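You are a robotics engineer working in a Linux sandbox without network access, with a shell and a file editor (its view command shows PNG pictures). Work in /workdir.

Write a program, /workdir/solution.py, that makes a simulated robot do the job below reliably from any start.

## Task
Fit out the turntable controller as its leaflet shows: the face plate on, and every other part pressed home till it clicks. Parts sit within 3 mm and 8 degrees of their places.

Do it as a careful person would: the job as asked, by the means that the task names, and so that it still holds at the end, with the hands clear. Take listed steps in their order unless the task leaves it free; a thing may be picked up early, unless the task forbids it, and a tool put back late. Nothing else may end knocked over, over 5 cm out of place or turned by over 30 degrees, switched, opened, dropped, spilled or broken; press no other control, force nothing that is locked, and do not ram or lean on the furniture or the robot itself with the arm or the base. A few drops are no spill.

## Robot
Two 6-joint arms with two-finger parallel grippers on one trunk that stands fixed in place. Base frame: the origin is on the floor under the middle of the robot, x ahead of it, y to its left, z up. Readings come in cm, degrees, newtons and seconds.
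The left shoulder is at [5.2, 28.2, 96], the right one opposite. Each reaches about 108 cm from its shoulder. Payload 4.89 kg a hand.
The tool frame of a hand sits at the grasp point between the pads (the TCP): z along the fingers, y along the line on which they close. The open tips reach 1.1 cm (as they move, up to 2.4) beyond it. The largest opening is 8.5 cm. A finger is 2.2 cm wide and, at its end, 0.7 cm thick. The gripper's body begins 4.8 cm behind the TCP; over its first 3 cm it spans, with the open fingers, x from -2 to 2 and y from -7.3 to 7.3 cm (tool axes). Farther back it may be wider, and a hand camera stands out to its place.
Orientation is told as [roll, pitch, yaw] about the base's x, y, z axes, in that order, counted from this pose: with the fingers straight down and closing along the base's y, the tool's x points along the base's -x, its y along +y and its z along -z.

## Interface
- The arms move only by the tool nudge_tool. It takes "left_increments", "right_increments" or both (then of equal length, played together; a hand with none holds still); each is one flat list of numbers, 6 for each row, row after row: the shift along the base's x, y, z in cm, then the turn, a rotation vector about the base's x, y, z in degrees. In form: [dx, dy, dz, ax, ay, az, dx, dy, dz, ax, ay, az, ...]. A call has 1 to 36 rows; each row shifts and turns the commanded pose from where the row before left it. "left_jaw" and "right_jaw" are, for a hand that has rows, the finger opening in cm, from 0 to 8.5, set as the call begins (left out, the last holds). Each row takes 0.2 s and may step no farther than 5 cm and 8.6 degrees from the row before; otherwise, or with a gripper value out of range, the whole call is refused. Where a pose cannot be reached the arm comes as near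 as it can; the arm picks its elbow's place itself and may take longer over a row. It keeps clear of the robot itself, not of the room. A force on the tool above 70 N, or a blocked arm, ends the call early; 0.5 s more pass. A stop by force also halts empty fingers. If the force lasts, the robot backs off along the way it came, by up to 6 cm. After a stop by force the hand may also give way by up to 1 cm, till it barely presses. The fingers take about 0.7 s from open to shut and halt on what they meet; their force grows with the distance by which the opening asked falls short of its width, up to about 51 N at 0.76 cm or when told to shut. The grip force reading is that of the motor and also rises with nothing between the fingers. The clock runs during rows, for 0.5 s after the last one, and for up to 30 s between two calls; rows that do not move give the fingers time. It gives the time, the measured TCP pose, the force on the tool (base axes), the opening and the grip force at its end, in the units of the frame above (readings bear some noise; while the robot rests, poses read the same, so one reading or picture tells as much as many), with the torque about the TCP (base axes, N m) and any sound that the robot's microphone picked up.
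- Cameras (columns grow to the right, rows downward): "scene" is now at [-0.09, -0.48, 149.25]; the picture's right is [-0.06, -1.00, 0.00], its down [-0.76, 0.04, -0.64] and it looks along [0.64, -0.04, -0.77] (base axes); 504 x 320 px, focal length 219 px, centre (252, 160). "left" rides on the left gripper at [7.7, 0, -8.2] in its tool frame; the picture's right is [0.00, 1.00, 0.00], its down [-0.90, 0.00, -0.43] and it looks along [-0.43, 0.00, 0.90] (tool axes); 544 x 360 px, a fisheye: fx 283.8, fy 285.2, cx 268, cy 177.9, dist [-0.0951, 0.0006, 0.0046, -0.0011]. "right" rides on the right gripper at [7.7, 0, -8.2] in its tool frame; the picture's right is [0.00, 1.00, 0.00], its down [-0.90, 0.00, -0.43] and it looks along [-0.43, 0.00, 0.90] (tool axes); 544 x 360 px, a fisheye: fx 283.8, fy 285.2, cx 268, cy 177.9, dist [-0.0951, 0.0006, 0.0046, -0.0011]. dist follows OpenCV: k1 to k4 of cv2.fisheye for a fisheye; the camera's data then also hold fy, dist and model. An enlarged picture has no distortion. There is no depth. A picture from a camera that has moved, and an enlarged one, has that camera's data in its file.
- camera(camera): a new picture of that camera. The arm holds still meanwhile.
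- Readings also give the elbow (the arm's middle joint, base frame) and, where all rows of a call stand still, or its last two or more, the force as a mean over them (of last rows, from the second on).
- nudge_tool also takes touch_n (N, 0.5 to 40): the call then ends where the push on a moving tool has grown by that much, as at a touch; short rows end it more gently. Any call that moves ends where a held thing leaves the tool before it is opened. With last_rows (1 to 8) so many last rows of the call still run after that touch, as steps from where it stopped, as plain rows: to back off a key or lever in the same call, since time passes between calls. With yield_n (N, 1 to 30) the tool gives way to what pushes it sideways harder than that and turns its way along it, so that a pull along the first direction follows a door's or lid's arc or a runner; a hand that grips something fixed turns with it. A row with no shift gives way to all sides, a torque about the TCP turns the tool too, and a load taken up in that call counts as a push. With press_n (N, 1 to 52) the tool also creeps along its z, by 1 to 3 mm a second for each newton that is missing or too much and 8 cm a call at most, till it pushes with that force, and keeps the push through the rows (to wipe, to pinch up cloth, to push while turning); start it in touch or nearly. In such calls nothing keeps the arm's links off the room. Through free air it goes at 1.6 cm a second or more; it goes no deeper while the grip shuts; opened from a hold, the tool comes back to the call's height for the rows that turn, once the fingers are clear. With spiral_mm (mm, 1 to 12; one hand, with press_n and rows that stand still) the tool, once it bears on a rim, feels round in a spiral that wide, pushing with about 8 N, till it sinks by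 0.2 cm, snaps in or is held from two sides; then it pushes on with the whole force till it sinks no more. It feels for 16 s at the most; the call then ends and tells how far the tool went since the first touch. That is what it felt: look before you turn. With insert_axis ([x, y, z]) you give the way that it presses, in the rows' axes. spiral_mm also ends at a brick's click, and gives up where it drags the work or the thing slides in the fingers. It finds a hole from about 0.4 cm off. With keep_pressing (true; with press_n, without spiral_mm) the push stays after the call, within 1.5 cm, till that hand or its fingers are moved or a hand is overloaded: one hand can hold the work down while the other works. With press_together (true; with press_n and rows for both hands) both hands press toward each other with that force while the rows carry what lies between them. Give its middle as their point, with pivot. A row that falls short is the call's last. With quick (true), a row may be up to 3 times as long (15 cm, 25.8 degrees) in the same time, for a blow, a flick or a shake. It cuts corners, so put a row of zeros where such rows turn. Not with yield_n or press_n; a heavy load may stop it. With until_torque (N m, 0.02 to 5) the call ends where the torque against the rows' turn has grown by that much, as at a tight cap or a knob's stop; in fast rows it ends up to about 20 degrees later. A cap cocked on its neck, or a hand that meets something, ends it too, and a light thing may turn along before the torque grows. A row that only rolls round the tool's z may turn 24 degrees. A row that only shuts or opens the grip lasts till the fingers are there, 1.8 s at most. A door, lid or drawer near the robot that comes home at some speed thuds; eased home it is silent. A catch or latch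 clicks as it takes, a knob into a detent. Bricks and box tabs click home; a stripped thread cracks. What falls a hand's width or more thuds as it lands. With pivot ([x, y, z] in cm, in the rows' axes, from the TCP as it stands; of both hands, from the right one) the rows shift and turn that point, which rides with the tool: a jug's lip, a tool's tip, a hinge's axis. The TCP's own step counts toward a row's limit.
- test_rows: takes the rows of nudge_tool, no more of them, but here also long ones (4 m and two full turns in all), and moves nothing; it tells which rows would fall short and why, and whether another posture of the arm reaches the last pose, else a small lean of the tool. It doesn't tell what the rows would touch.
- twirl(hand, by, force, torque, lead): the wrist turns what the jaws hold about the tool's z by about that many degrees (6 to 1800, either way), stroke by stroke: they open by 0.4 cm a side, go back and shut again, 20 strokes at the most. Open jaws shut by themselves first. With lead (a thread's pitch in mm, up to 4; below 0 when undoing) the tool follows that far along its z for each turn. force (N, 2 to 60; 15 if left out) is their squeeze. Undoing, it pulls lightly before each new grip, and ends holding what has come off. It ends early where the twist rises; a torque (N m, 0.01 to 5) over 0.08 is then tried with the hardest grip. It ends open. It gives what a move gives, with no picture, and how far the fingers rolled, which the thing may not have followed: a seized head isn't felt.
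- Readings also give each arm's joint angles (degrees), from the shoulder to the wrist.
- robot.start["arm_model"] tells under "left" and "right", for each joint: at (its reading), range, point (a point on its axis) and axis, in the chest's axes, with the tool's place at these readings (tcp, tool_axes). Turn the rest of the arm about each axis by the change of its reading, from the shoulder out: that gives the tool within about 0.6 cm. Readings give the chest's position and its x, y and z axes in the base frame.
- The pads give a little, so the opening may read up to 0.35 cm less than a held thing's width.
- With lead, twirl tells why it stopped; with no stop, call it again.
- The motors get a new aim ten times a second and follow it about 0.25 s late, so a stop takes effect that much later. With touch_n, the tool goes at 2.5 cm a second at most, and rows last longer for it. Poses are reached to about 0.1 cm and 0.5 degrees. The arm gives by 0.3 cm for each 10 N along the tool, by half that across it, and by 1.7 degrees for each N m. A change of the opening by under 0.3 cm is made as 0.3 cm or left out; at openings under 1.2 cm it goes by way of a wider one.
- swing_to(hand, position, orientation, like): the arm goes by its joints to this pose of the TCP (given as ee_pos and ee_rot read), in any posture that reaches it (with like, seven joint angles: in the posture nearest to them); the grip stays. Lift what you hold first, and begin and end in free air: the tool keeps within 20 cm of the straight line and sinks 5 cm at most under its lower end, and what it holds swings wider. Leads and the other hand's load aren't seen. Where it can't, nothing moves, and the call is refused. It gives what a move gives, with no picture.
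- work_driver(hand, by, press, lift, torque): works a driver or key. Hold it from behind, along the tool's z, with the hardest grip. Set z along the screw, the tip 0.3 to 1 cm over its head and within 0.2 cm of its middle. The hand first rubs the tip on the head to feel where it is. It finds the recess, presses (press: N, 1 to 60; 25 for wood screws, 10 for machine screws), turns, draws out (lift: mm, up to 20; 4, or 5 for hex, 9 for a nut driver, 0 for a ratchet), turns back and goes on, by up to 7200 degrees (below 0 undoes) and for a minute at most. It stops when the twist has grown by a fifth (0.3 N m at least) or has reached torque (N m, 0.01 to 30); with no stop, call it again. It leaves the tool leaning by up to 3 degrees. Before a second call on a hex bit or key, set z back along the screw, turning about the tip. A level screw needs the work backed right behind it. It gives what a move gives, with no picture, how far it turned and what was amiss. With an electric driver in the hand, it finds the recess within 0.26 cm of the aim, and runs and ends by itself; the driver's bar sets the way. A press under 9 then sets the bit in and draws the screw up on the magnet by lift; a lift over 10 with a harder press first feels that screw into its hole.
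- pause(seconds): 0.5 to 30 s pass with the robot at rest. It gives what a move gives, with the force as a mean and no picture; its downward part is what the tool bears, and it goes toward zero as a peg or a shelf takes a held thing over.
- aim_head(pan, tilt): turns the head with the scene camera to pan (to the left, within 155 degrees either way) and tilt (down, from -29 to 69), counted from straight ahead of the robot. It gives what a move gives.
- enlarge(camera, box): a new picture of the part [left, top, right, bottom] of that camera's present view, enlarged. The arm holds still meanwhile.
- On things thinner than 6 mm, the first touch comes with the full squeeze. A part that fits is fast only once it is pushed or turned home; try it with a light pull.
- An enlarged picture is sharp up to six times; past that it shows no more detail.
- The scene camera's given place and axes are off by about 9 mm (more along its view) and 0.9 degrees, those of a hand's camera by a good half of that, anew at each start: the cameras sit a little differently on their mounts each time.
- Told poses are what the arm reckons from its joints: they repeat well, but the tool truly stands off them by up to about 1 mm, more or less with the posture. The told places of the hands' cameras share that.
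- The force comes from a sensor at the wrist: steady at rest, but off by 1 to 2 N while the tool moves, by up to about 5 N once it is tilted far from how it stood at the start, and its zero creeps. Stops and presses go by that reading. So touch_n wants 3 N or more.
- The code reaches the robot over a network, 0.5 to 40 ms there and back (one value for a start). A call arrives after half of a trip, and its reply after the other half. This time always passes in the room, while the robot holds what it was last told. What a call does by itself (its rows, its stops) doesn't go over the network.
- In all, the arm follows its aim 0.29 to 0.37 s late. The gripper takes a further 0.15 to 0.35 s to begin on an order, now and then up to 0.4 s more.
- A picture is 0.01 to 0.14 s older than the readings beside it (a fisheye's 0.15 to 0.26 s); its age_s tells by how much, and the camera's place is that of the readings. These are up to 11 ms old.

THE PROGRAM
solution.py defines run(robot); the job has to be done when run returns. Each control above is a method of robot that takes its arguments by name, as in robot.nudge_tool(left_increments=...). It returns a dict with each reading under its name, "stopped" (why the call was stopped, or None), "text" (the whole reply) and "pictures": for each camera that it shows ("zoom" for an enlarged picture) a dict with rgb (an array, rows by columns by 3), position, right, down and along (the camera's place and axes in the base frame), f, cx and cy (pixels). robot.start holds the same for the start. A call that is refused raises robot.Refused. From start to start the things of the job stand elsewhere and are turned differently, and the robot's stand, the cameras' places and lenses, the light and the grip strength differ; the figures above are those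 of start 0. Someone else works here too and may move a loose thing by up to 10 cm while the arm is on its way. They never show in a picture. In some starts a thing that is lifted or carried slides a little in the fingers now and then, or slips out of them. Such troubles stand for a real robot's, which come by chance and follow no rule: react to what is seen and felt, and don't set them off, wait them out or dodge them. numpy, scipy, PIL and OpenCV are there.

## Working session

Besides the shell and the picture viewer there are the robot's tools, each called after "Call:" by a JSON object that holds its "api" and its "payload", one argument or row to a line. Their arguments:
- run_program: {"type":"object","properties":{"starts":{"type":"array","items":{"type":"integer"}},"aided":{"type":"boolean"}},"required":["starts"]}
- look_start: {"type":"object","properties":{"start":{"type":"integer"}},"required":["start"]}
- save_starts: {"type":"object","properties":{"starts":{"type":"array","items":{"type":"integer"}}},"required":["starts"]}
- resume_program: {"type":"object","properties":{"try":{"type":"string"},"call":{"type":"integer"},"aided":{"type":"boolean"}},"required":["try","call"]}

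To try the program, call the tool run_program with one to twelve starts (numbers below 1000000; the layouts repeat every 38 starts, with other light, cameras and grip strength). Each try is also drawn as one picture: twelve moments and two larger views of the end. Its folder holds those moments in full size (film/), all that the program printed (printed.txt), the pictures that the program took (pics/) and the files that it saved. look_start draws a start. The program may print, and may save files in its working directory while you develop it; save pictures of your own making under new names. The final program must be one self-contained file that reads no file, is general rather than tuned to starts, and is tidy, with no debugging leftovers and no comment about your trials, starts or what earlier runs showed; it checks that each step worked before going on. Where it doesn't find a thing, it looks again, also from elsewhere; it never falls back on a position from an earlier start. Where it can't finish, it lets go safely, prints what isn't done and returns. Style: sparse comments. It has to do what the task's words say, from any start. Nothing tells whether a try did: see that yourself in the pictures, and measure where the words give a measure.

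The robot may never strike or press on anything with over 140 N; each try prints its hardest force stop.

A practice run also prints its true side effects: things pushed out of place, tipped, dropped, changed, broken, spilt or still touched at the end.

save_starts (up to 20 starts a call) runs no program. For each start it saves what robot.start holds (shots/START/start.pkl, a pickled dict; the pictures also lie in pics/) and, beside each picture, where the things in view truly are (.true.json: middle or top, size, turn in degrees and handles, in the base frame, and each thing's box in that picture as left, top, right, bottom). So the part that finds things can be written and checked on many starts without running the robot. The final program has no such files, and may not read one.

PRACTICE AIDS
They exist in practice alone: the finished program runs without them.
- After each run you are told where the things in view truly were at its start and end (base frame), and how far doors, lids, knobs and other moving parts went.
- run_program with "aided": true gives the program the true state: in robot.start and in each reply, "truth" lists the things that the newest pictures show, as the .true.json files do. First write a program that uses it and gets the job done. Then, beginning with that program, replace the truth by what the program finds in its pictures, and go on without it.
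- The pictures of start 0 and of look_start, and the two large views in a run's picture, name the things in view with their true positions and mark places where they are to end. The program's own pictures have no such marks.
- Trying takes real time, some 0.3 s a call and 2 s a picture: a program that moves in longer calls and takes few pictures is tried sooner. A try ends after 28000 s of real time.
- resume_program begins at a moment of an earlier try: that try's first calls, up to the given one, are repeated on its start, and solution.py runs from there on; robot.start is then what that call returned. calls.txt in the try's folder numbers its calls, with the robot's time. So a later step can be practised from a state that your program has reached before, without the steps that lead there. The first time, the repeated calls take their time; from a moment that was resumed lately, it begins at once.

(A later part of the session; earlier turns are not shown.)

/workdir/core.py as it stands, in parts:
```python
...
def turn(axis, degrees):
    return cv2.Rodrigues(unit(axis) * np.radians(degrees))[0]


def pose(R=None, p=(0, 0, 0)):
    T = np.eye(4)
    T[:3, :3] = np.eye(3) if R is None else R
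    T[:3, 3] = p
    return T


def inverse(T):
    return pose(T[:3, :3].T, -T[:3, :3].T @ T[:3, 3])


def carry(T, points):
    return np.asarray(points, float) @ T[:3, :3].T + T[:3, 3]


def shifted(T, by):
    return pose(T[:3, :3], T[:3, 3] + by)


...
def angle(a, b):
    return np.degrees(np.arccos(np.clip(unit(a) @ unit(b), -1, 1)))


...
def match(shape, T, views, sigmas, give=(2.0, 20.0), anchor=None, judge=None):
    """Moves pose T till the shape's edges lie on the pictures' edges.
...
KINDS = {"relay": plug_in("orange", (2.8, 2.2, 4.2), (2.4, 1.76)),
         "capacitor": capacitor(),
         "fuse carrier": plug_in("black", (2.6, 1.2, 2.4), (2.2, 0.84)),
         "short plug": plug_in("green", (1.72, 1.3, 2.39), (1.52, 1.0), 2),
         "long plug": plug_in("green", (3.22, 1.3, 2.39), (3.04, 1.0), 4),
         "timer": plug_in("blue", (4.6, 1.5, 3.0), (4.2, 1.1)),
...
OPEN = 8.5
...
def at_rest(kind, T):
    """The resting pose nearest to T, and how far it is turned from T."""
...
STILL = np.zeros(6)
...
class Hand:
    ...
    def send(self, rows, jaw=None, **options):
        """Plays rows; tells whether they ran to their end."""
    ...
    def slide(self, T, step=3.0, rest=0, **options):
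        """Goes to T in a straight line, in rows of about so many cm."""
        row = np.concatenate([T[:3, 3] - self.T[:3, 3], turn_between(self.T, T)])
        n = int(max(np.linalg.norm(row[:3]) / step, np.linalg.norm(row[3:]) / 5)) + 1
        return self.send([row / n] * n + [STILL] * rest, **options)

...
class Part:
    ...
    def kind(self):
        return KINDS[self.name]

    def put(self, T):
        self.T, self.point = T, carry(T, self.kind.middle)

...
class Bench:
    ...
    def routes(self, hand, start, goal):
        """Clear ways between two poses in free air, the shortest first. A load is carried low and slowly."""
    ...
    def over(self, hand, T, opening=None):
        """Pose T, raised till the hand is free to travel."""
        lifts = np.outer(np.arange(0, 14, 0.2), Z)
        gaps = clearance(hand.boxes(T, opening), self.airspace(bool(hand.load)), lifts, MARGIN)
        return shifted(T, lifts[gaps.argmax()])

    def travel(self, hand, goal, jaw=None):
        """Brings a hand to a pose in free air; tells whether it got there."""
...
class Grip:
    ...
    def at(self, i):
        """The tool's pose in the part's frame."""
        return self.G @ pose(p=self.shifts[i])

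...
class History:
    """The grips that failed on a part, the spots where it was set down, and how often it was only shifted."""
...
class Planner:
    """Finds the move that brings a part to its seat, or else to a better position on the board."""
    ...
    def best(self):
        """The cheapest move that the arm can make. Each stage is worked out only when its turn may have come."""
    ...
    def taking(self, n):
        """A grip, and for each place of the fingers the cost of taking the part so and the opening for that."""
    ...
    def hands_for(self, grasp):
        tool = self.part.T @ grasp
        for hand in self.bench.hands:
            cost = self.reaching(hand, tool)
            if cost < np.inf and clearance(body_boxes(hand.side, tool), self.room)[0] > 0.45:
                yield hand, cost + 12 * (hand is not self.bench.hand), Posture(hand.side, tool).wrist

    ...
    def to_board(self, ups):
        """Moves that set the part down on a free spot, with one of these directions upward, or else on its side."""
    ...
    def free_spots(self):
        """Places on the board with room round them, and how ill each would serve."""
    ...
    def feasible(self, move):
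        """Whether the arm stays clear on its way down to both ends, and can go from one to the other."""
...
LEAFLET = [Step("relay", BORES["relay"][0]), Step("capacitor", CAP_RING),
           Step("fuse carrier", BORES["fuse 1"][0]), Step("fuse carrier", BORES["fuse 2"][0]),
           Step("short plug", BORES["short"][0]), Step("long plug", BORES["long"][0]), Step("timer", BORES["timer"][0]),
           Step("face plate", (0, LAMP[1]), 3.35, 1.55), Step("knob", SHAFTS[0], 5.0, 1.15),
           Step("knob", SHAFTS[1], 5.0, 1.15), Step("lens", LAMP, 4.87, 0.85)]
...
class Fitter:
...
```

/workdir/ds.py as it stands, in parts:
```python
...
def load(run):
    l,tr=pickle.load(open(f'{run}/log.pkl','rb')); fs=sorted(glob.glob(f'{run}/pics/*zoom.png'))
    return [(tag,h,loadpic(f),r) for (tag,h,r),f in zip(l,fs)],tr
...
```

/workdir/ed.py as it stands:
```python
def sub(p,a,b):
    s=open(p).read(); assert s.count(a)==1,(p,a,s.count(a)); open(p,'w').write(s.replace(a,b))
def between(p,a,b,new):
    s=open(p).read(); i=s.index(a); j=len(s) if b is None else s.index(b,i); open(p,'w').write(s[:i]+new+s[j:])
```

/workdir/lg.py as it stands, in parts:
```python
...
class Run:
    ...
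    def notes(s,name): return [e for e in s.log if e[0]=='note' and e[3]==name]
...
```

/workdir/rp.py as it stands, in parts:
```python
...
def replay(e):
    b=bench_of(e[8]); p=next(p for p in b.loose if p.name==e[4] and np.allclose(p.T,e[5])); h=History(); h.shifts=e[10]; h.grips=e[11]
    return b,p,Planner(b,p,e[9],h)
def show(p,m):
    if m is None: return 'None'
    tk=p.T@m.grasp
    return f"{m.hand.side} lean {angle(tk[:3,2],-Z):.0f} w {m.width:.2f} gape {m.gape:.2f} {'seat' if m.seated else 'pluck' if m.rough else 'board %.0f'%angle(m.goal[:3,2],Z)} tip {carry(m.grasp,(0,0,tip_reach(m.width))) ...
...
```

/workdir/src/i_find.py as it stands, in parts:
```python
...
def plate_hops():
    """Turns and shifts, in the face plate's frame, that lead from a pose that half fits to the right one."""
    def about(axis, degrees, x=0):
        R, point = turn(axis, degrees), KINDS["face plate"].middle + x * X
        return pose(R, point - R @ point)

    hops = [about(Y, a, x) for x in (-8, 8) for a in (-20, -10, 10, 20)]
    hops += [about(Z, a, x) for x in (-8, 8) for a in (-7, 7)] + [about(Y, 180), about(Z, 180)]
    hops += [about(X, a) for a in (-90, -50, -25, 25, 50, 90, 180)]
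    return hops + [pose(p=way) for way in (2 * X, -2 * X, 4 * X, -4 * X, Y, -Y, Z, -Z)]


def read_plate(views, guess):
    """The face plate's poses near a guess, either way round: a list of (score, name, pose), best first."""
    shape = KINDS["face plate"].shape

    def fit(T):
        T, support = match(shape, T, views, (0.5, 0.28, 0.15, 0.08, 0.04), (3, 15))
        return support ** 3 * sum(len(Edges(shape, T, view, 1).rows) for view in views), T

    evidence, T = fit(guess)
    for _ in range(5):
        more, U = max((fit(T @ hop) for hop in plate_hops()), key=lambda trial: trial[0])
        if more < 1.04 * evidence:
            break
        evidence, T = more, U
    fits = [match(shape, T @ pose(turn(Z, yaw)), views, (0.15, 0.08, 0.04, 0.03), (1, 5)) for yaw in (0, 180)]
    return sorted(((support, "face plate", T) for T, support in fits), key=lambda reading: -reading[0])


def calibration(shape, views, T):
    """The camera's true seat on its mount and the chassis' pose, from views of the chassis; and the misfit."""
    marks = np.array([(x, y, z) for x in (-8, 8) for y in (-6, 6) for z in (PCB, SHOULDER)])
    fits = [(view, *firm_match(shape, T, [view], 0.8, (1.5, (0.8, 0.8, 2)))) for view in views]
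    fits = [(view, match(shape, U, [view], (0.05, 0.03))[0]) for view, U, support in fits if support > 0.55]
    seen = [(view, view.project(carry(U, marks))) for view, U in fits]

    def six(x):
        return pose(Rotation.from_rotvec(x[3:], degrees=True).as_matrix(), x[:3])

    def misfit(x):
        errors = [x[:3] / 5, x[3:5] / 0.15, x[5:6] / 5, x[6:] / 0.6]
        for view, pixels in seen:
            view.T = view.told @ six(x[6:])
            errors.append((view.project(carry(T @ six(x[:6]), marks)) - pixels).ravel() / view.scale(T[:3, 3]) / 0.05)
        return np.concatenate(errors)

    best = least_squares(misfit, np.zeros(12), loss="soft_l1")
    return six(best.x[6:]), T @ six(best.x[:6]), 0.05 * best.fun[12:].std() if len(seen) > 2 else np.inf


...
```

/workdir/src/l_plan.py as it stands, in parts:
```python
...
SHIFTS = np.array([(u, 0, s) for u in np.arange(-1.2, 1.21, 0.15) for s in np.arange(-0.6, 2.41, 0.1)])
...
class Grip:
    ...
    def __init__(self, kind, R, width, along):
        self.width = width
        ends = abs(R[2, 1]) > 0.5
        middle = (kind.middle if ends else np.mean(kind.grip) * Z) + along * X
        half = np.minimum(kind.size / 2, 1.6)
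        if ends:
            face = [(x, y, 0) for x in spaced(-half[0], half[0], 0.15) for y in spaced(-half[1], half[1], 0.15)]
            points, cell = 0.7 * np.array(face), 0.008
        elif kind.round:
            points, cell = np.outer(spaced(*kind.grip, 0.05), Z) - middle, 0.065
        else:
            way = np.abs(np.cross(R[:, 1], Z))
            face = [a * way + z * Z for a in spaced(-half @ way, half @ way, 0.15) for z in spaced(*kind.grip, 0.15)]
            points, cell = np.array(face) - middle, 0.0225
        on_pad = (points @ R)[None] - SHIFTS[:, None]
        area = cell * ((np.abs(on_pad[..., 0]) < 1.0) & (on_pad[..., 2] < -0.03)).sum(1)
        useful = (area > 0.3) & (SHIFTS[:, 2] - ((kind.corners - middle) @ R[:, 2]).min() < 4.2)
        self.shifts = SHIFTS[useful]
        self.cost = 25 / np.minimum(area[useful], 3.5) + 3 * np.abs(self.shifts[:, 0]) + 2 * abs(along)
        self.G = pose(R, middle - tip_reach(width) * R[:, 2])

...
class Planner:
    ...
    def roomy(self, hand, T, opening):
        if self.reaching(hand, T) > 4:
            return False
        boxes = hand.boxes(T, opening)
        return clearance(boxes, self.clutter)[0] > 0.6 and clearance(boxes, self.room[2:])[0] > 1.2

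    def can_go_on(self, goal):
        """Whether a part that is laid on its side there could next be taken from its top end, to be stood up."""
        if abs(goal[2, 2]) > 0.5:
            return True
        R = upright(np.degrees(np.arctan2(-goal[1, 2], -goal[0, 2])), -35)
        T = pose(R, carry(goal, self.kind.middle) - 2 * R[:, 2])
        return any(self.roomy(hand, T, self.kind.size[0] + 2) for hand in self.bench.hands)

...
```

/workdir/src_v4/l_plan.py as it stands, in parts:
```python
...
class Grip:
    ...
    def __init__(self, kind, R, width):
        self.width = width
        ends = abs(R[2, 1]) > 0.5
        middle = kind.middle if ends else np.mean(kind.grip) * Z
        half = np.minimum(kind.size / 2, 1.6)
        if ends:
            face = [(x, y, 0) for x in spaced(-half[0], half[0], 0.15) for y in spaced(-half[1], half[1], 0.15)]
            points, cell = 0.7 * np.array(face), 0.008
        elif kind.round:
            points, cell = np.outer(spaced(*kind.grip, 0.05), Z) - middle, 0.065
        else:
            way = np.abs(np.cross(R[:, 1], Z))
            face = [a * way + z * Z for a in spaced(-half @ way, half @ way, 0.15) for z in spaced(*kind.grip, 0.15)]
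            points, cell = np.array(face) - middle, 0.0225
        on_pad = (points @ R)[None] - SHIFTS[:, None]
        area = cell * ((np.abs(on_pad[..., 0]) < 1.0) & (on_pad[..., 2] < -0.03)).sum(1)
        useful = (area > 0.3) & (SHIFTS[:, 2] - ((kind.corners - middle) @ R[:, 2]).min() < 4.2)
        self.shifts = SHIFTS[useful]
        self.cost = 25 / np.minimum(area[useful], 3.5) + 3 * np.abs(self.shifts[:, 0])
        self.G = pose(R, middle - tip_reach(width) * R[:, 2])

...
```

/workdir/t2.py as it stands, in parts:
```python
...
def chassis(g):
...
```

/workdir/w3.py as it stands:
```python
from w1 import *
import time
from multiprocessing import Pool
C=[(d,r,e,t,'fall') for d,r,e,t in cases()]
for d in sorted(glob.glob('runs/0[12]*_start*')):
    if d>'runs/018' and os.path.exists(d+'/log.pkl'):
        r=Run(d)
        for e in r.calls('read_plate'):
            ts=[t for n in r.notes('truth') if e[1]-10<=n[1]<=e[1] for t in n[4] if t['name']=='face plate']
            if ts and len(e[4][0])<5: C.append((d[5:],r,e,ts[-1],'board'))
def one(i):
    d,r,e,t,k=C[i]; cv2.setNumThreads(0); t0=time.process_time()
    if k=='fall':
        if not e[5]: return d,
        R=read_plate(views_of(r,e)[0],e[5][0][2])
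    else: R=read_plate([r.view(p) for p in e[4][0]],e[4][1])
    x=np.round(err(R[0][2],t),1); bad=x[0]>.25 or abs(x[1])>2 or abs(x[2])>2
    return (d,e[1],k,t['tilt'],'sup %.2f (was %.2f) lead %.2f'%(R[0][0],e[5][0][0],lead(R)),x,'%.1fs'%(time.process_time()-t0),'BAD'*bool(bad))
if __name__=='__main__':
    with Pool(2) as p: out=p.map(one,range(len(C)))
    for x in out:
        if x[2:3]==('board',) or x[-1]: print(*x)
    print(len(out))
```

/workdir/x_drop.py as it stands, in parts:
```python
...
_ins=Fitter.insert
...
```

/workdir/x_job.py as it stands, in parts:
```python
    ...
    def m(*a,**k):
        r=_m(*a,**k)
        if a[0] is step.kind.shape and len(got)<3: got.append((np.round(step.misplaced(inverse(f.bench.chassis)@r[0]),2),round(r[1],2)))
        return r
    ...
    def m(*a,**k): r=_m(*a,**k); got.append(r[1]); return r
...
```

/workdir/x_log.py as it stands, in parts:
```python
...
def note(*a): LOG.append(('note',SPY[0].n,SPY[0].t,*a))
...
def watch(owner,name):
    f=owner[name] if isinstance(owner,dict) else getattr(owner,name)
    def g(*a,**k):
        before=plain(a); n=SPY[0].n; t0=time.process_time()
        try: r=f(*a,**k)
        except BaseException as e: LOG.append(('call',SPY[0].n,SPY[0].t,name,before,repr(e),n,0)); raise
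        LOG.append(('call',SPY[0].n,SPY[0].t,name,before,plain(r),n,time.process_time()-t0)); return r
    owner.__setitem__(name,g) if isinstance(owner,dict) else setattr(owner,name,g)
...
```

View /workdir/pics/m.png

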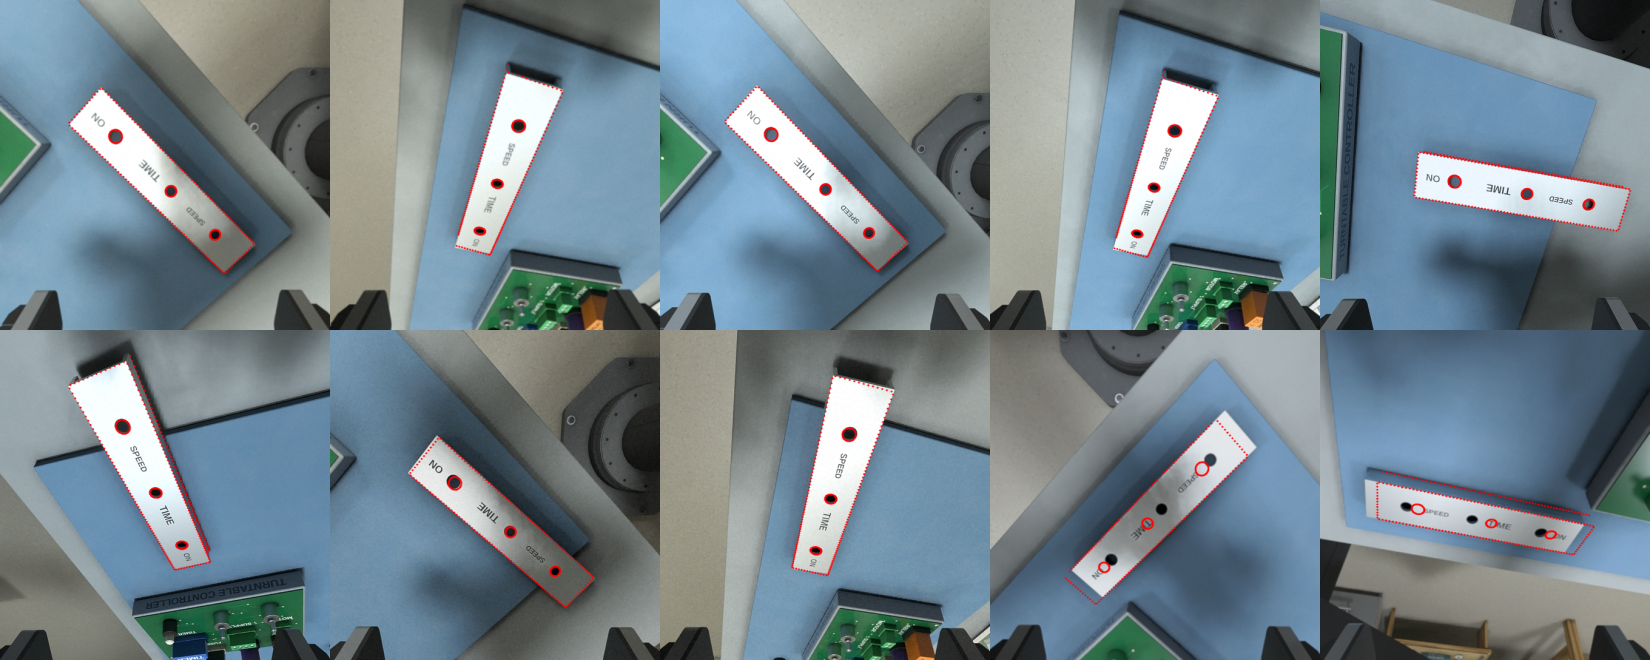

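```bash
cd /workdir && python3 - <<'E'
from ed import *
sub('src/i_find.py','''    return hops + [pose(p=way) for way in (2 * X, -2 * X, 4 * X, -4 * X, Y, -Y, Z, -Z)]
''','''    return hops + [pose(p=sign * way) for way in (X, 2.5 * X, 4 * X, Y, Z) for sign in (-1, 1)]
''')
sub('src/i_find.py','''    shape = KINDS["face plate"].shape

    def fit(T):
''','''    kind = KINDS["face plate"]
    shape = kind.shape

    def either_way(T, tilt):
        starts = T, T @ pose(turn(Z, 180))
        fits = [match(shape, S, views, (0.15, 0.08, 0.04, 0.03), (1, (tilt, tilt, 5))) for S in starts]
        return sorted(((support, "face plate", U) for U, support in fits), key=lambda reading: -reading[0])

    def fit(T):
''')
between('src/i_find.py','''    fits = [match(shape, T @ pose(turn(Z, yaw)), views, (0.15''','def calibration(','''    free, resting = either_way(T, 5), either_way(at_rest(kind, T)[0], 0.1)
    return resting if resting[0][0] > free[0][0] - 0.06 else free


''')
E
python3 build.py; OMP_NUM_THREADS=1 python3 w3.py | awk '/BAD/ || NF==1 {print} /board/{n++; s+=$6} END{print n, s/n}'; python3 rp.py runs/022_start4:927 2>&1 | head
```

```text
020_start21 624 board 0 sup 0.72 (was 0.73) lead 0.10 [ 0.3  0.  -0.1] 4.3s BAD
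66
35 0.804286
runs/022_start4:927 face plate None 1.2s
0.6813657283782959
```

```bash
cd /workdir && cat > w5.py <<'E'
from rp import *
K=KINDS['face plate']
e=next(e for e in Run('runs/022_start4').notes('plan') if e[1]>=927)
for dy in (0,-1.5):
    b,p,_=replay(e); T=pose(turn(Z,-45)@turn(X,180),(54.6,-4.5,b.level+1.5)); p.put(shifted(T,dy*b.chassis[:3,1])); h=History()
    for i in range(4):
        t0=time.time(); m=Planner(b,p,e[9],h).best(); print(dy,show(p,m),'%.1fs'%(time.time()-t0), m and 'put lean %.0f'%angle((m.goal@m.grasp)[:3,2],-Z))
        if m is None or m.seated: break
        h.shifts+=not m.rough and m.goal[2,:3]@p.T[2,:3]>.9; h.spots.append(carry(m.goal,K.middle)); p.put(m.goal); m.hand.T=b.over(m.hand,m.goal@m.grasp,OPEN)
E
python3 w5.py
```

```text
0 None 1.0s None
-1.5 right lean 0 w 4.00 gape 5.70 board 180 tip [-0.    0.    1.05] y [0. 1. 0.] z [-0.  0.  1.] goal [45.5  6.1 76.4] 0.6s put lean 0
-1.5 right lean 0 w 4.00 gape 5.70 board 180 tip [-0.    0.    1.05] y [0. 1. 0.] z [-0.  0.  1.] goal [49.7 10.4 76.4] 0.5s put lean 0
-1.5 right lean 0 w 4.00 gape 5.70 board 180 tip [-0.    0.    1.05] y [0. 1. 0.] z [-0.  0.  1.] goal [54.  14.6 76.4] 0.5s put lean 0
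-1.5 right lean 0 w 4.00 gape 5.70 board 180 tip [-0.    0.    1.05] y [0. 1. 0.] z [-0.  0.  1.] goal [48.3 17.4 76.4] 0.5s put lean 0
```

```bash
cd /workdir && cat > w6.py <<'E'
from rp import *
K=KINDS['face plate']
e=next(e for e in Run('runs/022_start4').notes('plan') if e[1]>=927)
for dy in (0,-1.5):
    b,p,_=replay(e); T=pose(turn(Z,-45)@turn(X,180),(54.6,-4.5,b.level+1.5)); p.put(shifted(T,dy*b.chassis[:3,1])); h=History()
    pl=Planner(b,p,e[9],h); print((inverse(b.chassis)@p.T)[:3,3],[ (q.name,q.colour,q.point.round(0)) for q in b.loose])
    for n,(R,w,al) in enumerate(pl.turns):
        if R[1,1]>.5 and round(angle(R[:,2],Z)) in(0,30,45,60):
            g,c,_=pl.taking(n); 
            if len(c): i=c.argmin(); print(al,R[:,2].round(2),len(c),round(c[i]) if np.isfinite(c[i]) else 'inf',np.isfinite(c[i]) and [x[0].side for x in pl.hands_for(g.at(i))],end=' | ')
    print()
E
python3 w6.py
```

```text
[ -5.105 -10.261   1.491] [('face plate', 'white', array([55., -4., 76.])), (None, 'red', array([87., -4., 75.])), (None, 'black', array([77., -3., 75.])), (None, 'black', array([ 47., -14.,  75.])), (None, 'black', array([43., -8., 75.])), (None, 'black', array([40., -5., 75.])), (None, 'black', array([59., 27., 75.])), (None, 'black', array([ 58., -24.,  75.])), (None, 'black', array([ 68., -12.,  75.])), (None, 'black', array([ 63., -20.,  75.])), (None, 'purple', array([65., 24., 75.])), (None, 'black', array([68., 23., 75.]))]
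0 [-0.  0.  1.] 493 inf False | 
[ -5.105 -11.761   1.491] [('face plate', 'white', array([54., -6., 76.])), (None, 'red', array([87., -4., 75.])), (None, 'black', array([77., -3., 75.])), (None, 'black', array([ 47., -14.,  75.])), (None, 'black', array([43., -8., 75.])), (None, 'black', array([40., -5., 75.])), (None, 'black', array([59., 27., 75.])), (None, 'black', array([ 58., -24.,  75.])), (None, 'black', array([ 68., -12.,  75.])), (None, 'black', array([ 63., -20.,  75.])), (None, 'purple', array([65., 24., 75.])), (None, 'black', array([68., 23., 75.]))]
0 [-0.  0.  1.] 493 15 ['right', 'left'] | 
```

```bash
cd /workdir && python3 - <<'E'
from ed import *
sub('src/l_plan.py','''        middle = (kind.middle if ends else np.mean(kind.grip) * Z) + along * X
''','''        middle = kind.middle if ends else np.mean(kind.grip) * Z
''')
sub('src/l_plan.py','''        on_pad = (points @ R)[None] - SHIFTS[:, None]
''','''        middle, on_pad = middle + along * X, (points @ R)[None] - SHIFTS[:, None]
''')
E
python3 build.py; python3 w5.py
```

```text
0 right lean 30 w 4.00 gape 5.70 board 90 tip [-8.05  0.    0.66] y [ 0. -1.  0.] z [0.5  0.   0.87] goal [47.1  6.8 84.5] 0.6s put lean 60
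0 right lean 60 w 4.00 gape 5.70 board 0 tip [-3.95  0.    0.66] y [0. 1. 0.] z [ 0.5   0.   -0.87] goal [51.1 11.8 74.9] 0.4s put lean 30
0 right lean 0 w 4.00 gape 5.70 seat tip [0.   0.   0.25] y [0. 1. 0.] z [ 0.  0. -1.] goal [62.2 -4.  78.2] 0.2s put lean 0
-1.5 right lean 30 w 4.00 gape 5.70 board 90 tip [-4.05  0.    0.66] y [ 0. -1.  0.] z [0.5  0.   0.87] goal [45.7  5.3 84.5] 0.6s put lean 60
-1.5 right lean 60 w 4.00 gape 5.70 board 0 tip [-3.95  0.    0.66] y [0. 1. 0.] z [ 0.5   0.   -0.87] goal [49.7 10.4 74.9] 0.5s put lean 30
-1.5 right lean 0 w 4.00 gape 5.70 seat tip [0.   0.   0.25] y [0. 1. 0.] z [ 0.  0. -1.] goal [62.2 -4.  78.2] 0.2s put lean 0/workdir/core.py:440: RuntimeWarning: invalid value encountered in sqrt
  return np.sqrt(5.75 ** 2 - (opening / 2 - 0.55) ** 2) - 3.3
```

```bash
cd /workdir && python3 - <<'E'
from ed import *
sub('src/l_plan.py','self.roomy(hand, T, self.kind.size[0] + 2)','self.roomy(hand, T, min(self.kind.size[0] + 2, OPEN))')
E
cat > x_plate.py <<'E'
# test harness: only the face plate; it is let go in awkward places before it may be fitted
_rng=np.random.default_rng(); _ins=Fitter.insert
LEAFLET[:]=[s for s in LEAFLET if s.name=='face plate']
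TODO=['edge','beside','any']
def insert(f,move,step):
    if not TODO: return _ins(f,move,step)
    how=TODO.pop(0); b,h=f.bench,move.hand; u=_rng.uniform
    x,y,z,yaw={'edge':(u(-5,5),u(-8.2,-7.3),7.3,u(-4,4)),'beside':(u(-.5,.5),-9.5,3.2,0),'any':(u(-10,10),u(-8,-3),7.3,u(-35,35))}[how]
    T=b.chassis@pose(turn(Z,yaw),(x,y,z))@inverse(h.load.T)
    if b.travel(h,b.over(h,T)): h.slide(T,rest=2)
    part,h.load=h.load,None; h.send([STILL]*3,h.opening+.8); h.load=part; note('DROP',part.name,how); raise Slipped
Fitter.insert=insert
def fit(f,step,_fit=Fitter.fit): return _fit(f,step) or _fit(f,step)
Fitter.fit=fit
watch(Fitter,'drag')
E
python3 build.py x_log.py x_job.py x_plate.py
```

```text
(no output)
```

Call:
{"api": "run_program", "payload": {
  "starts": [4,0,32],
  "aided": true
}}

```text
start 4: the program ran to its end; ended at 385 s after 250 calls; force stops 0; side effects: none; picture: runs/023_start4/film.png
truly, at the start (base frame, cm): controller chassis middle [65.4, -0.8, 78.0], turned -45.0 degrees; face plate middle [43.8, 4.4, 75.6], turned -45.0 degrees; orange relay middle [54.8, 25.3, 76.0], turned -172.0 degrees; fuse carrier middle [83.5, -14.1, 75.5], turned -59.0 degrees; fuse carrier middle [71.9, -17.8, 75.5], turned -54.0 degrees; short terminal plug middle [50.7, 23.9, 75.5], turned -38.0 degrees; long terminal plug middle [52.7, 17.0, 75.5], turned 1.0 degrees; timer module middle [94.8, -12.8, 75.6], turned 138.0 degrees; round capacitor middle [42.4, 14.3, 76.1], turned -24.0 degrees; fluted knob middle [62.0, -19.0, 75.7], turned 158.0 degrees; fluted knob middle [71.8, -25.5, 75.7], turned 11.0 degrees; red lamp lens middle [86.5, -3.9, 75.7], turned 85.0 degrees; purple cloth middle [62.9, 36.4, 75.6], its own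 corners [[55.4, 46.1, 74.1], [67.6, 40.6, 74.1], [63.1, 26.2, 74.1], [59.9, 26.9, 74.1]], 26% lying open; blue work board middle [64.0, -2.2, 74.4], turned -45.0 degrees
truly, at the end (base frame, cm): controller chassis middle [65.4, -0.7, 78.0], turned -45.0 degrees; face plate middle [62.2, -4.1, 79.0], turned -44.0 degrees; orange relay middle [54.8, 25.3, 76.0], turned -172.0 degrees; fuse carrier middle [83.5, -14.1, 75.5], turned -59.0 degrees; fuse carrier middle [71.9, -17.8, 75.5], turned -54.0 degrees; short terminal plug middle [50.7, 23.9, 75.5], turned -38.0 degrees; long terminal plug middle [52.7, 17.0, 75.5], turned 1.0 degrees; timer module middle [94.8, -12.8, 75.6], turned 138.0 degrees; round capacitor middle [42.4, 14.3, 76.1], turned -24.0 degrees; fluted knob middle [62.0, -19.0, 75.7], turned 158.0 degrees; fluted knob middle [71.8, -25.5, 75.7], turned 11.0 degrees; red lamp lens middle [86.5, -3.9, 75.7], turned 85.0 degrees
The face plate slipped out of the fingers; looking for it.
The face plate slipped out of the fingers; looking for it.
The face plate slipped out of the fingers; looking for it.
The face plate slipped out of the fingers; looking for it.
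All parts are fitted.
calls 250 t 384.8 cpu 58

start 0: the program ran to its end; ended at 469 s after 294 calls; force stops 0; side effects: none; picture: runs/023_start0/film.png
truly, at the start (base frame, cm): controller chassis middle [71.8, -1.3, 78.0], turned 31.0 degrees; face plate middle [47.0, 1.8, 75.6], turned -45.0 degrees; orange relay middle [60.6, 16.9, 76.0], turned -80.0 degrees; fuse carrier middle [82.5, -22.9, 75.5], turned 15.0 degrees; fuse carrier middle [68.8, -25.3, 75.5], turned -143.0 degrees; short terminal plug middle [58.1, -10.5, 75.5], turned -25.0 degrees; long terminal plug middle [48.0, 15.0, 75.5], turned -125.0 degrees; timer module middle [78.9, -12.7, 75.6], turned -172.0 degrees; round capacitor middle [48.9, 8.6, 76.1], turned -30.0 degrees; fluted knob middle [74.2, -30.0, 75.7], turned -115.0 degrees; fluted knob middle [67.5, -20.1, 75.7], turned -134.0 degrees; red lamp lens middle [89.9, -8.2, 75.7], turned -78.0 degrees; purple cloth middle [66.5, 32.8, 75.6], its own corners [[59.0, 42.5, 74.1], [71.1, 37.0, 74.1], [66.6, 22.7, 74.1], [63.5, 23.4, 74.1]], 26% lying open; blue work board middle [67.2, -5.0, 74.4], turned -45.0 degrees; controller leaflet middle [99.9, 7.0, 87.3], turned -39.0 degrees
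truly, at the end (base frame, cm): controller chassis middle [71.8, -1.3, 78.0], turned 31.0 degrees; face plate middle [74.3, -5.2, 79.0], turned 32.0 degrees; orange relay middle [60.6, 16.9, 76.0], turned -80.0 degrees; fuse carrier middle [82.5, -22.9, 75.5], turned 15.0 degrees; fuse carrier middle [68.8, -25.3, 75.5], turned -143.0 degrees; short terminal plug middle [58.1, -10.5, 75.5], turned -25.0 degrees; long terminal plug middle [48.0, 15.0, 75.5], turned -125.0 degrees; timer module middle [79.0, -12.8, 75.6], turned -172.0 degrees; round capacitor middle [48.9, 8.6, 76.1], turned -30.0 degrees; fluted knob middle [74.2, -30.0, 75.7], turned -115.0 degrees; fluted knob middle [67.5, -20.1, 75.7], turned -134.0 degrees; red lamp lens middle [89.9, -8.2, 75.7], turned -78.0 degrees
The face plate slipped out of the fingers; looking for it.
The face plate slipped out of the fingers; looking for it.
The face plate slipped out of the fingers; looking for it.
All parts are fitted.
calls 294 t 469.4 cpu 53

start 32: the program ran to its end; ended at 1414 s after 1002 calls; force stops 0; side effects: none; picture: runs/023_start32/film.png
truly, at the start (base frame, cm): controller chassis middle [44.7, -42.2, 78.0], turned -91.0 degrees; face plate middle [33.5, -23.0, 75.6], turned -91.0 degrees; orange relay middle [33.0, -36.9, 76.0], turned 101.0 degrees; fuse carrier middle [39.7, -62.6, 75.5], turned 120.0 degrees; fuse carrier middle [36.9, -68.1, 75.5], turned 70.0 degrees; short terminal plug middle [41.4, -14.3, 75.5], turned 162.0 degrees; long terminal plug middle [52.8, -22.7, 75.5], turned 148.0 degrees; timer module middle [28.7, -56.6, 75.6], turned 77.0 degrees; round capacitor middle [57.6, -32.3, 76.1], turned -67.0 degrees; fluted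 knob middle [43.4, -57.2, 75.7], turned -35.0 degrees; fluted knob middle [49.8, -60.6, 75.7], turned 88.0 degrees; red lamp lens middle [55.9, -68.2, 75.7], turned 37.0 degrees; blue work board middle [42.7, -42.1, 74.4], turned -91.0 degrees; controller leaflet middle [75.1, -48.9, 87.3], turned -97.0 degrees; purple cloth middle [70.2, -13.8, 75.6], its own corners [[71.8, -1.6, 74.1], [76.5, -14.1, 74.1], [63.2, -21.1, 74.1], [61.4, -18.3, 74.1]], 26% lying open; cross coupler middle [59.5, -93.5, 75.3], turned -45.0 degrees
truly, at the end (base frame, cm): controller chassis middle [44.7, -42.2, 78.0], turned -91.0 degrees; face plate middle [35.9, -22.9, 76.9], turned 80.0 degrees; orange relay middle [32.3, -36.6, 76.0], turned 94.0 degrees; fuse carrier middle [39.7, -62.6, 75.5], turned 120.0 degrees; fuse carrier middle [36.9, -68.1, 75.5], turned 70.0 degrees; short terminal plug middle [41.4, -14.3, 75.5], turned 162.0 degrees; long terminal plug middle [52.8, -22.7, 75.5], turned 148.0 degrees; timer module middle [28.7, -56.6, 75.6], turned 77.0 degrees; round capacitor middle [57.6, -32.3, 76.1], turned -67.0 degrees; fluted knob middle [43.4, -57.2, 75.7], turned -35.0 degrees; fluted knob middle [49.8, -60.6, 75.7], turned 88.0 degrees; red lamp lens middle [55.9, -68.2, 75.7], turned 37.0 degrees
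The face plate slipped out of the fingers; looking for it.
The face plate slipped out of the fingers; looking for it.
The face plate slipped out of the fingers; looking for it.
The face plate was not gripped; looking for it again.
The face plate was not gripped; looking for it again.
The face plate was not gripped; looking for it again.
Stopped: GiveUp('the face plate could not be fitted')
Not fitted: face plate
calls 1002 t 1414.4 cpu 156
```

```bash
cd /workdir; for s in 4 0 32; do echo == $s; python3 tr.py runs/023_start$s | awk '/DROP face plate/{f=1} f' | grep -v "recover None\|SEARCH" | cut -c1-190 | head -60; done
```

```text
== 4
68 NOTE DROP face plate edge
89 PLAN face plate at [55.1 -8.5 76.4] tilt 180 ('right', 'lean 30/60', 'w 4.0', 'gape 5.7', 'board 90', array([ 81. , -24.1,  84.5])) cpu 0.5
106 113 inspect white [ 81.1 -23.3  75.7] True
114 PLAN face plate at [ 81.  -24.   84.5] tilt 90 ('right', 'lean 45/45', 'w 4.0', 'gape 5.7', 'board 0', array([52.7, -6.6, 74.9])) cpu 0.3
126 189 r36  [48.08 -2.69 90.91] [  0.  45. 140.] F [2. 1. 1.] w 0.0 heard: thud the held thing left the tool; the 
123 126 set_down Slipped()
148 PLAN face plate at [53.1 -6.2 74.9] tilt 0 ('right', 'lean 0/0', 'w 4.0', 'gape 5.7', 'seat', array([62.1, -4.1, 78.2])) cpu 0.1
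160 248 r7  [53.42 -6.32 79.98] [ -0.   0. -41.] F [-1. -1.  1.] w 2.53 the held thing left the tool; the 
182 PLAN face plate at [53.  -6.2 74.9] tilt 0 ('right', 'lean 0/0', 'w 4.0', 'gape 5.7', 'seat', array([62.2, -4.1, 78.2])) cpu 0.1
196 NOTE DROP face plate any
217 PLAN face plate at [58.3 -4.4 78.3] tilt 25 ('right', 'lean 25/0', 'w 4.0', 'gape 5.7', 'seat', array([62.1, -4.1, 78.2])) cpu 0.1
226 238 insert False
248 NOTE check face plate False False True (array([0.04, 0.05, 0.39]), 0.81)
== 0
70 NOTE DROP face plate edge
91 PLAN face plate at [ 74.8 -10.7  77.1] tilt 151 ('right', 'lean 30/8', 'w 4.0', 'gape 5.7', 'board 180', array([58.7,  7.8, 76.3])) cpu 1.0
110 PLAN face plate at [58.7  7.8 76.3] tilt 180 ('right', 'lean 30/60', 'w 4.0', 'gape 5.7', 'board 90', array([50.8, -0.2, 84.4])) cpu 0.5
147 calib [ 0.21  0.12  0.4   0.44 -0.19  0.03] 0.014
148 PLAN face plate at [50.6 -0.3 84.4] tilt 90 ('left', 'lean 60/30', 'w 4.0', 'gape 5.7', 'board 0', array([58.7,  7.8, 74.8])) cpu 1.9
169 PLAN face plate at [58.7  7.8 74.9] tilt 0 ('left', 'lean 0/0', 'w 4.0', 'gape 5.7', 'seat', array([74.2, -5.2, 78.2])) cpu 0.1
182 284 l24  [62.11  4.48 85.03] [ 1.  0. 38.] F [ 0.  0. -0.] w 0.0 the held thing left the tool; the 
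205 PLAN face plate at [59.8  6.9 74.9] tilt 0 ('right', 'lean 0/0', 'w 4.0', 'gape 5.7', 'seat', array([74.2, -5.2, 78.2])) cpu 0.2
219 NOTE DROP face plate any
240 PLAN face plate at [78.8 -1.7 79.1] tilt 35 ('right', 'lean 35/8', 'w 4.0', 'gape 5.7', 'board 0', array([58.7,  7.8, 74.9])) cpu 0.8
259 PLAN face plate at [58.7  7.7 74.9] tilt 0 ('right', 'lean 0/0', 'w 4.0', 'gape 5.7', 'seat', array([74.2, -5.2, 78.2])) cpu 0.1
269 282 insert False
292 NOTE check face plate False False True (array([ 0.12, -0.01,  0.74]), 0.9)
== 32
73 NOTE DROP face plate edge
135 calib [ 0.56 -0.19  0.53  0.27 -0.56 -0.08] 0.022
136 PLAN face plate at [ 36.3 -39.6  77.4] tilt 10 ('left', 'lean 13/8', 'w 4.0', 'gape 5.7', 'seat', array([ 40.1, -42.1,  78.2])) cpu 2.0
150 NOTE DROP face plate beside
185 PLAN face plate at [ 34.7 -41.4  76.1] tilt 35 None cpu 1.5
185 191 drag None
222 PLAN face plate at [ 34.4 -41.   76.1] tilt 35 None cpu 1.4
222 228 drag None
259 PLAN face plate at [ 34.3 -40.6  76.1] tilt 35 None cpu 1.4
259 268 drag None
301 PLAN face plate at [ 34.1 -40.3  76.1] tilt 35 None cpu 1.4
301 310 drag None
343 PLAN face plate at [ 33.9 -40.1  76.1] tilt 35 None cpu 1.4
343 352 drag None
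385 PLAN face plate at [ 33.6 -39.9  76.1] tilt 35 None cpu 1.4
385 394 drag None
436 PLAN face plate at [ 32.7 -39.8  76.3] tilt 24 ('right', 'lean 29/22', 'w 4.0', 'gape 4.8', 'seat', array([ 40.1, -42. ,  78.2])) cpu 1.2
450 NOTE DROP face plate any
506 PLAN face plate at [ 38.3 -38.2  78.4] tilt 41 ('left', 'lean 28/28', 'w 4.0', 'gape 5.0', 'PLUCK', array([ 36.5, -22.9,  78.4])) cpu 3.0
506 516 pick False
571 PLAN face plate at [ 38.3 -38.3  78.4] tilt 36 ('left', 'lean 20/20', 'w 3.9', 'gape 4.9', 'PLUCK', array([ 36.4, -23. ,  78.4])) cpu 3.6
571 580 pick False
632 PLAN face plate at [ 38.2 -38.3  78.4] tilt 35 ('left', 'lean 20/20', 'w 3.8', 'gape 4.8', 'PLUCK', array([ 36.4, -23. ,  78.4])) cpu 3.1
632 641 pick False
680 PLAN face plate at [ 38.3 -38.2  78.4] tilt 39 ('right', 'lean 49/38', 'w 4.0', 'gape 5.7', 'board 90', array([ 42.1, -22.4,  84.5])) cpu 1.4
699 PLAN face plate at [ 42.  -22.3  84.5] tilt 90 ('right', 'lean 0/0', 'w 4.0', 'gape 5.7', 'board 90', array([ 36.1, -22.3,  84.5])) cpu 1.5
719 PLAN face plate at [ 36.1 -22.3  84.5] tilt 90 ('right', 'lean 0/0', 'w 4.0', 'gape 5.7', 'board 90', array([ 42.1, -22.4,  84.5])) cpu 1.6
739 PLAN face plate at [ 42.1 -22.4  84.5] tilt 90 ('right', 'lean 60/30', 'w 1.5', 'gape 3.2', 'board 90', array([ 42.4, -22.5,  76.9])) cpu 1.4
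759 PLAN face plate at [ 42.5 -22.6  76.9] tilt 90 ('right', 'lean 53/38', 'w 1.5', 'gape 3.2', 'board 90', array([ 36.7, -23. ,  84.5])) cpu 0.9
779 PLAN face plate at [ 36.8 -23.1  84.5] tilt 90 ('right', 'lean 30/60', 'w 1.5', 'gape 3.2', 'board 90', array([ 42.4, -22.5,  76.9])) cpu 1.7
799 PLAN face plate at [ 42.4 -22.5  76.9] tilt 90 ('right', 'lean 30/60', 'w 1.5', 'gape 3.2', 'board 90', array([ 50. , -14.5,  84.5])) cpu 1.2
819 PLAN face plate at [ 49.9 -14.4  84.5] tilt 90 ('right', 'lean 60/30', 'w 1.5', 'gape 3.2', 'board 90', array([ 36.7, -23.1,  76.9])) cpu 2.0
839 PLAN face plate at [ 36.7 -23.2  76.9] tilt 90 ('right', 'lean 30/60', 'w 1.5', 'gape 3.2', 'board 90', array([ 32.8, -14.7,  84.5])) cpu 1.1
859 PLAN face plate at [ 32.7 -14.7  84.5] tilt 90 ('right', 'lean 60/30', 'w 1.5', 'gape 3.2', 'board 90', array([ 42.4, -22.5,  76.9])) cpu 1.8
879 PLAN face plate at [ 42.5 -22.5  76.9] tilt 90 ('right', 'lean 30/60', 'w 1.5', 'gape 3.2', 'board 90', array([ 47.9, -68.9,  84.5])) cpu 1.0
900 PLAN face plate at [ 47.9 -68.9  84.5] tilt 90 ('right', 'lean 60/30', 'w 1.5', 'gape 3.2', 'board 90', array([ 35.2, -22.9,  76.9])) cpu 1.9
921 PLAN face plate at [ 35.2 -22.9  76.9] tilt 90 ('right', 'lean 30/60', 'w 1.5', 'gape 3.2', 'board 90', array([ 31.2, -27.2,  84.5])) cpu 1.2
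941 PLAN face plate at [ 31.1 -27.2  84.5] tilt 90 ('right', 'lean 60/30', 'w 1.5', 'gape 3.2', 'board 90', array([ 42.4, -23.7,  76.9])) cpu 2.0
961 PLAN face plate at [ 42.4 -23.6  76.9] tilt 90 ('right', 'lean 30/60', 'w 1.5', 'gape 3.2', 'board 90', array([ 50.2, -16. ,  84.5])) cpu 1.1
981 PLAN face plate at [ 50.3 -16.1  84.5] tilt 90 ('right', 'lean 60/30', 'w 1.5', 'gape 3.2', 'board 90', array([ 35.2, -22.9,  76.9])) cpu 2.6
```

```bash
cd /workdir && cat > w6.py <<'E'
from rp import *
K=KINDS['face plate']; r=Run('runs/023_start32')
for n0 in (699,719,739,819):
    e=next(e for e in r.notes('plan') if e[1]>=n0); b,p,pl=replay(e); pl.history.spots=list(e[12])
    print(n0,p.point.round(1),'face',p.T[:3,2].round(2),'x',p.T[:3,0].round(2))
    for n,(R,w,al) in enumerate(pl.turns):
        if abs(R[1,1])>.5 and angle(R[:,2],-Z)<66:
            g,c,_=pl.taking(n)
            if np.isfinite(c).any(): i=c.argmin(); print('  ',al,round(R[1,1]),round(angle(R[:,2],-Z)),round(c[i]),[(x[0].side[0],round(x[1])) for x in pl.hands_for(g.at(i))],end=';')
    ms=list(pl.to_board([Z])); print('\n  moves',len(ms),[pl.feasible(m) for _,m in ms[:10]],'spots',len(pl.free_spots()))
    for c,m in ms[:3]:
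        take,put=p.T@m.grasp,m.goal@m.grasp; h=m.hand; above=[b.over(h,T,OPEN) for T in (take,shifted(put,4*Z))]
        print('   ',round(c),show(p,m),next(b.routes(h,*above),None) is not None,next(b.routes(h,b.over(h,h.T),above[0]),None) is not None)
E
python3 w6.py
```

```text
699 [ 41.9 -23.1  84.5] face [-0.18 -0.98  0.  ] x [0. 0. 1.]
   4 1 30 26 [('r', 5)];   8 1 30 32 [('r', 3)];   4 1 38 28 [('r', 5)];   8 1 38 31 [('r', 3)];   4 1 45 31 [('r', 4)];   8 1 45 30 [('r', 2)];   8 1 52 29 [('r', 1)];   8 1 60 28 [('r', 0), ('l', 12)];   8 -1 60 28 [('r', 0), ('l', 12)];   8 -1 52 29 [('r', 1)];   4 -1 45 31 [('r', 4)];   8 -1 45 30 [('r', 2)];   4 -1 38 28 [('r', 5)];   8 -1 38 31 [('r', 3)];   4 -1 30 26 [('r', 5)];   8 -1 30 32 [('r', 3)];
  moves 0 [] spots 7
719 [ 36.  -23.   84.5] face [-0.18 -0.98  0.  ] x [-0.  0.  1.]
   4 1 30 26 [('r', 9)];   8 1 30 32 [('r', 7)];   4 1 38 28 [('r', 9)];   8 1 38 31 [('r', 7)];   4 1 45 31 [('r', 8)];   8 1 45 30 [('r', 6)];   8 1 52 29 [('r', 5)];   8 1 60 28 [('r', 4), ('l', 13)];   8 -1 60 28 [('r', 4), ('l', 12)];   8 -1 52 29 [('r', 5)];   4 -1 45 31 [('r', 8)];   8 -1 45 30 [('r', 6)];   4 -1 38 28 [('r', 9)];   8 -1 38 31 [('r', 7)];   4 -1 30 26 [('r', 9)];   8 -1 30 32 [('r', 7)];
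  moves 0 [] spots 7
739 [ 42.  -23.1  84.5] face [-0.17 -0.99  0.  ] x [0. 0. 1.]
   4 1 30 26 [('r', 5)];   8 1 30 32 [('r', 3)];   4 1 38 28 [('r', 4)];   8 1 38 31 [('r', 3)];   4 1 45 31 [('r', 3)];   8 1 45 30 [('r', 2)];   8 1 52 29 [('r', 1)];   8 1 60 28 [('r', 0), ('l', 12)];   8 -1 60 28 [('r', 0), ('l', 12)];   8 -1 52 29 [('r', 1)];   4 -1 45 31 [('r', 3)];   8 -1 45 30 [('r', 2)];   4 -1 38 28 [('r', 4)];   8 -1 38 31 [('r', 3)];   4 -1 30 26 [('r', 5)];   8 -1 30 32 [('r', 3)];
  moves 0 [] spots 7
819 [ 50.1 -15.2  84.5] face [ 0.17 -0.99 -0.  ] x [-0.  0. -1.]
   -8 1 60 28 [('r', 0), ('l', 12)];   -8 1 52 29 [('r', 0)];   -4 1 45 31 [('r', 0)];   -8 1 45 30 [('r', 0)];   -4 1 38 28 [('r', 0)];   -8 1 38 31 [('r', 0)];   -4 1 30 26 [('r', 0)];   -8 1 30 32 [('r', 0)];   -4 -1 30 26 [('r', 0)];   -8 -1 30 32 [('r', 0)];   -4 -1 38 28 [('r', 0)];   -8 -1 38 31 [('r', 0)];   -4 -1 45 31 [('r', 0)];   -8 -1 45 30 [('r', 0)];   -8 -1 52 29 [('r', 0)];   -8 -1 60 28 [('r', 0), ('l', 15)];
  moves 0 [] spots 7
```

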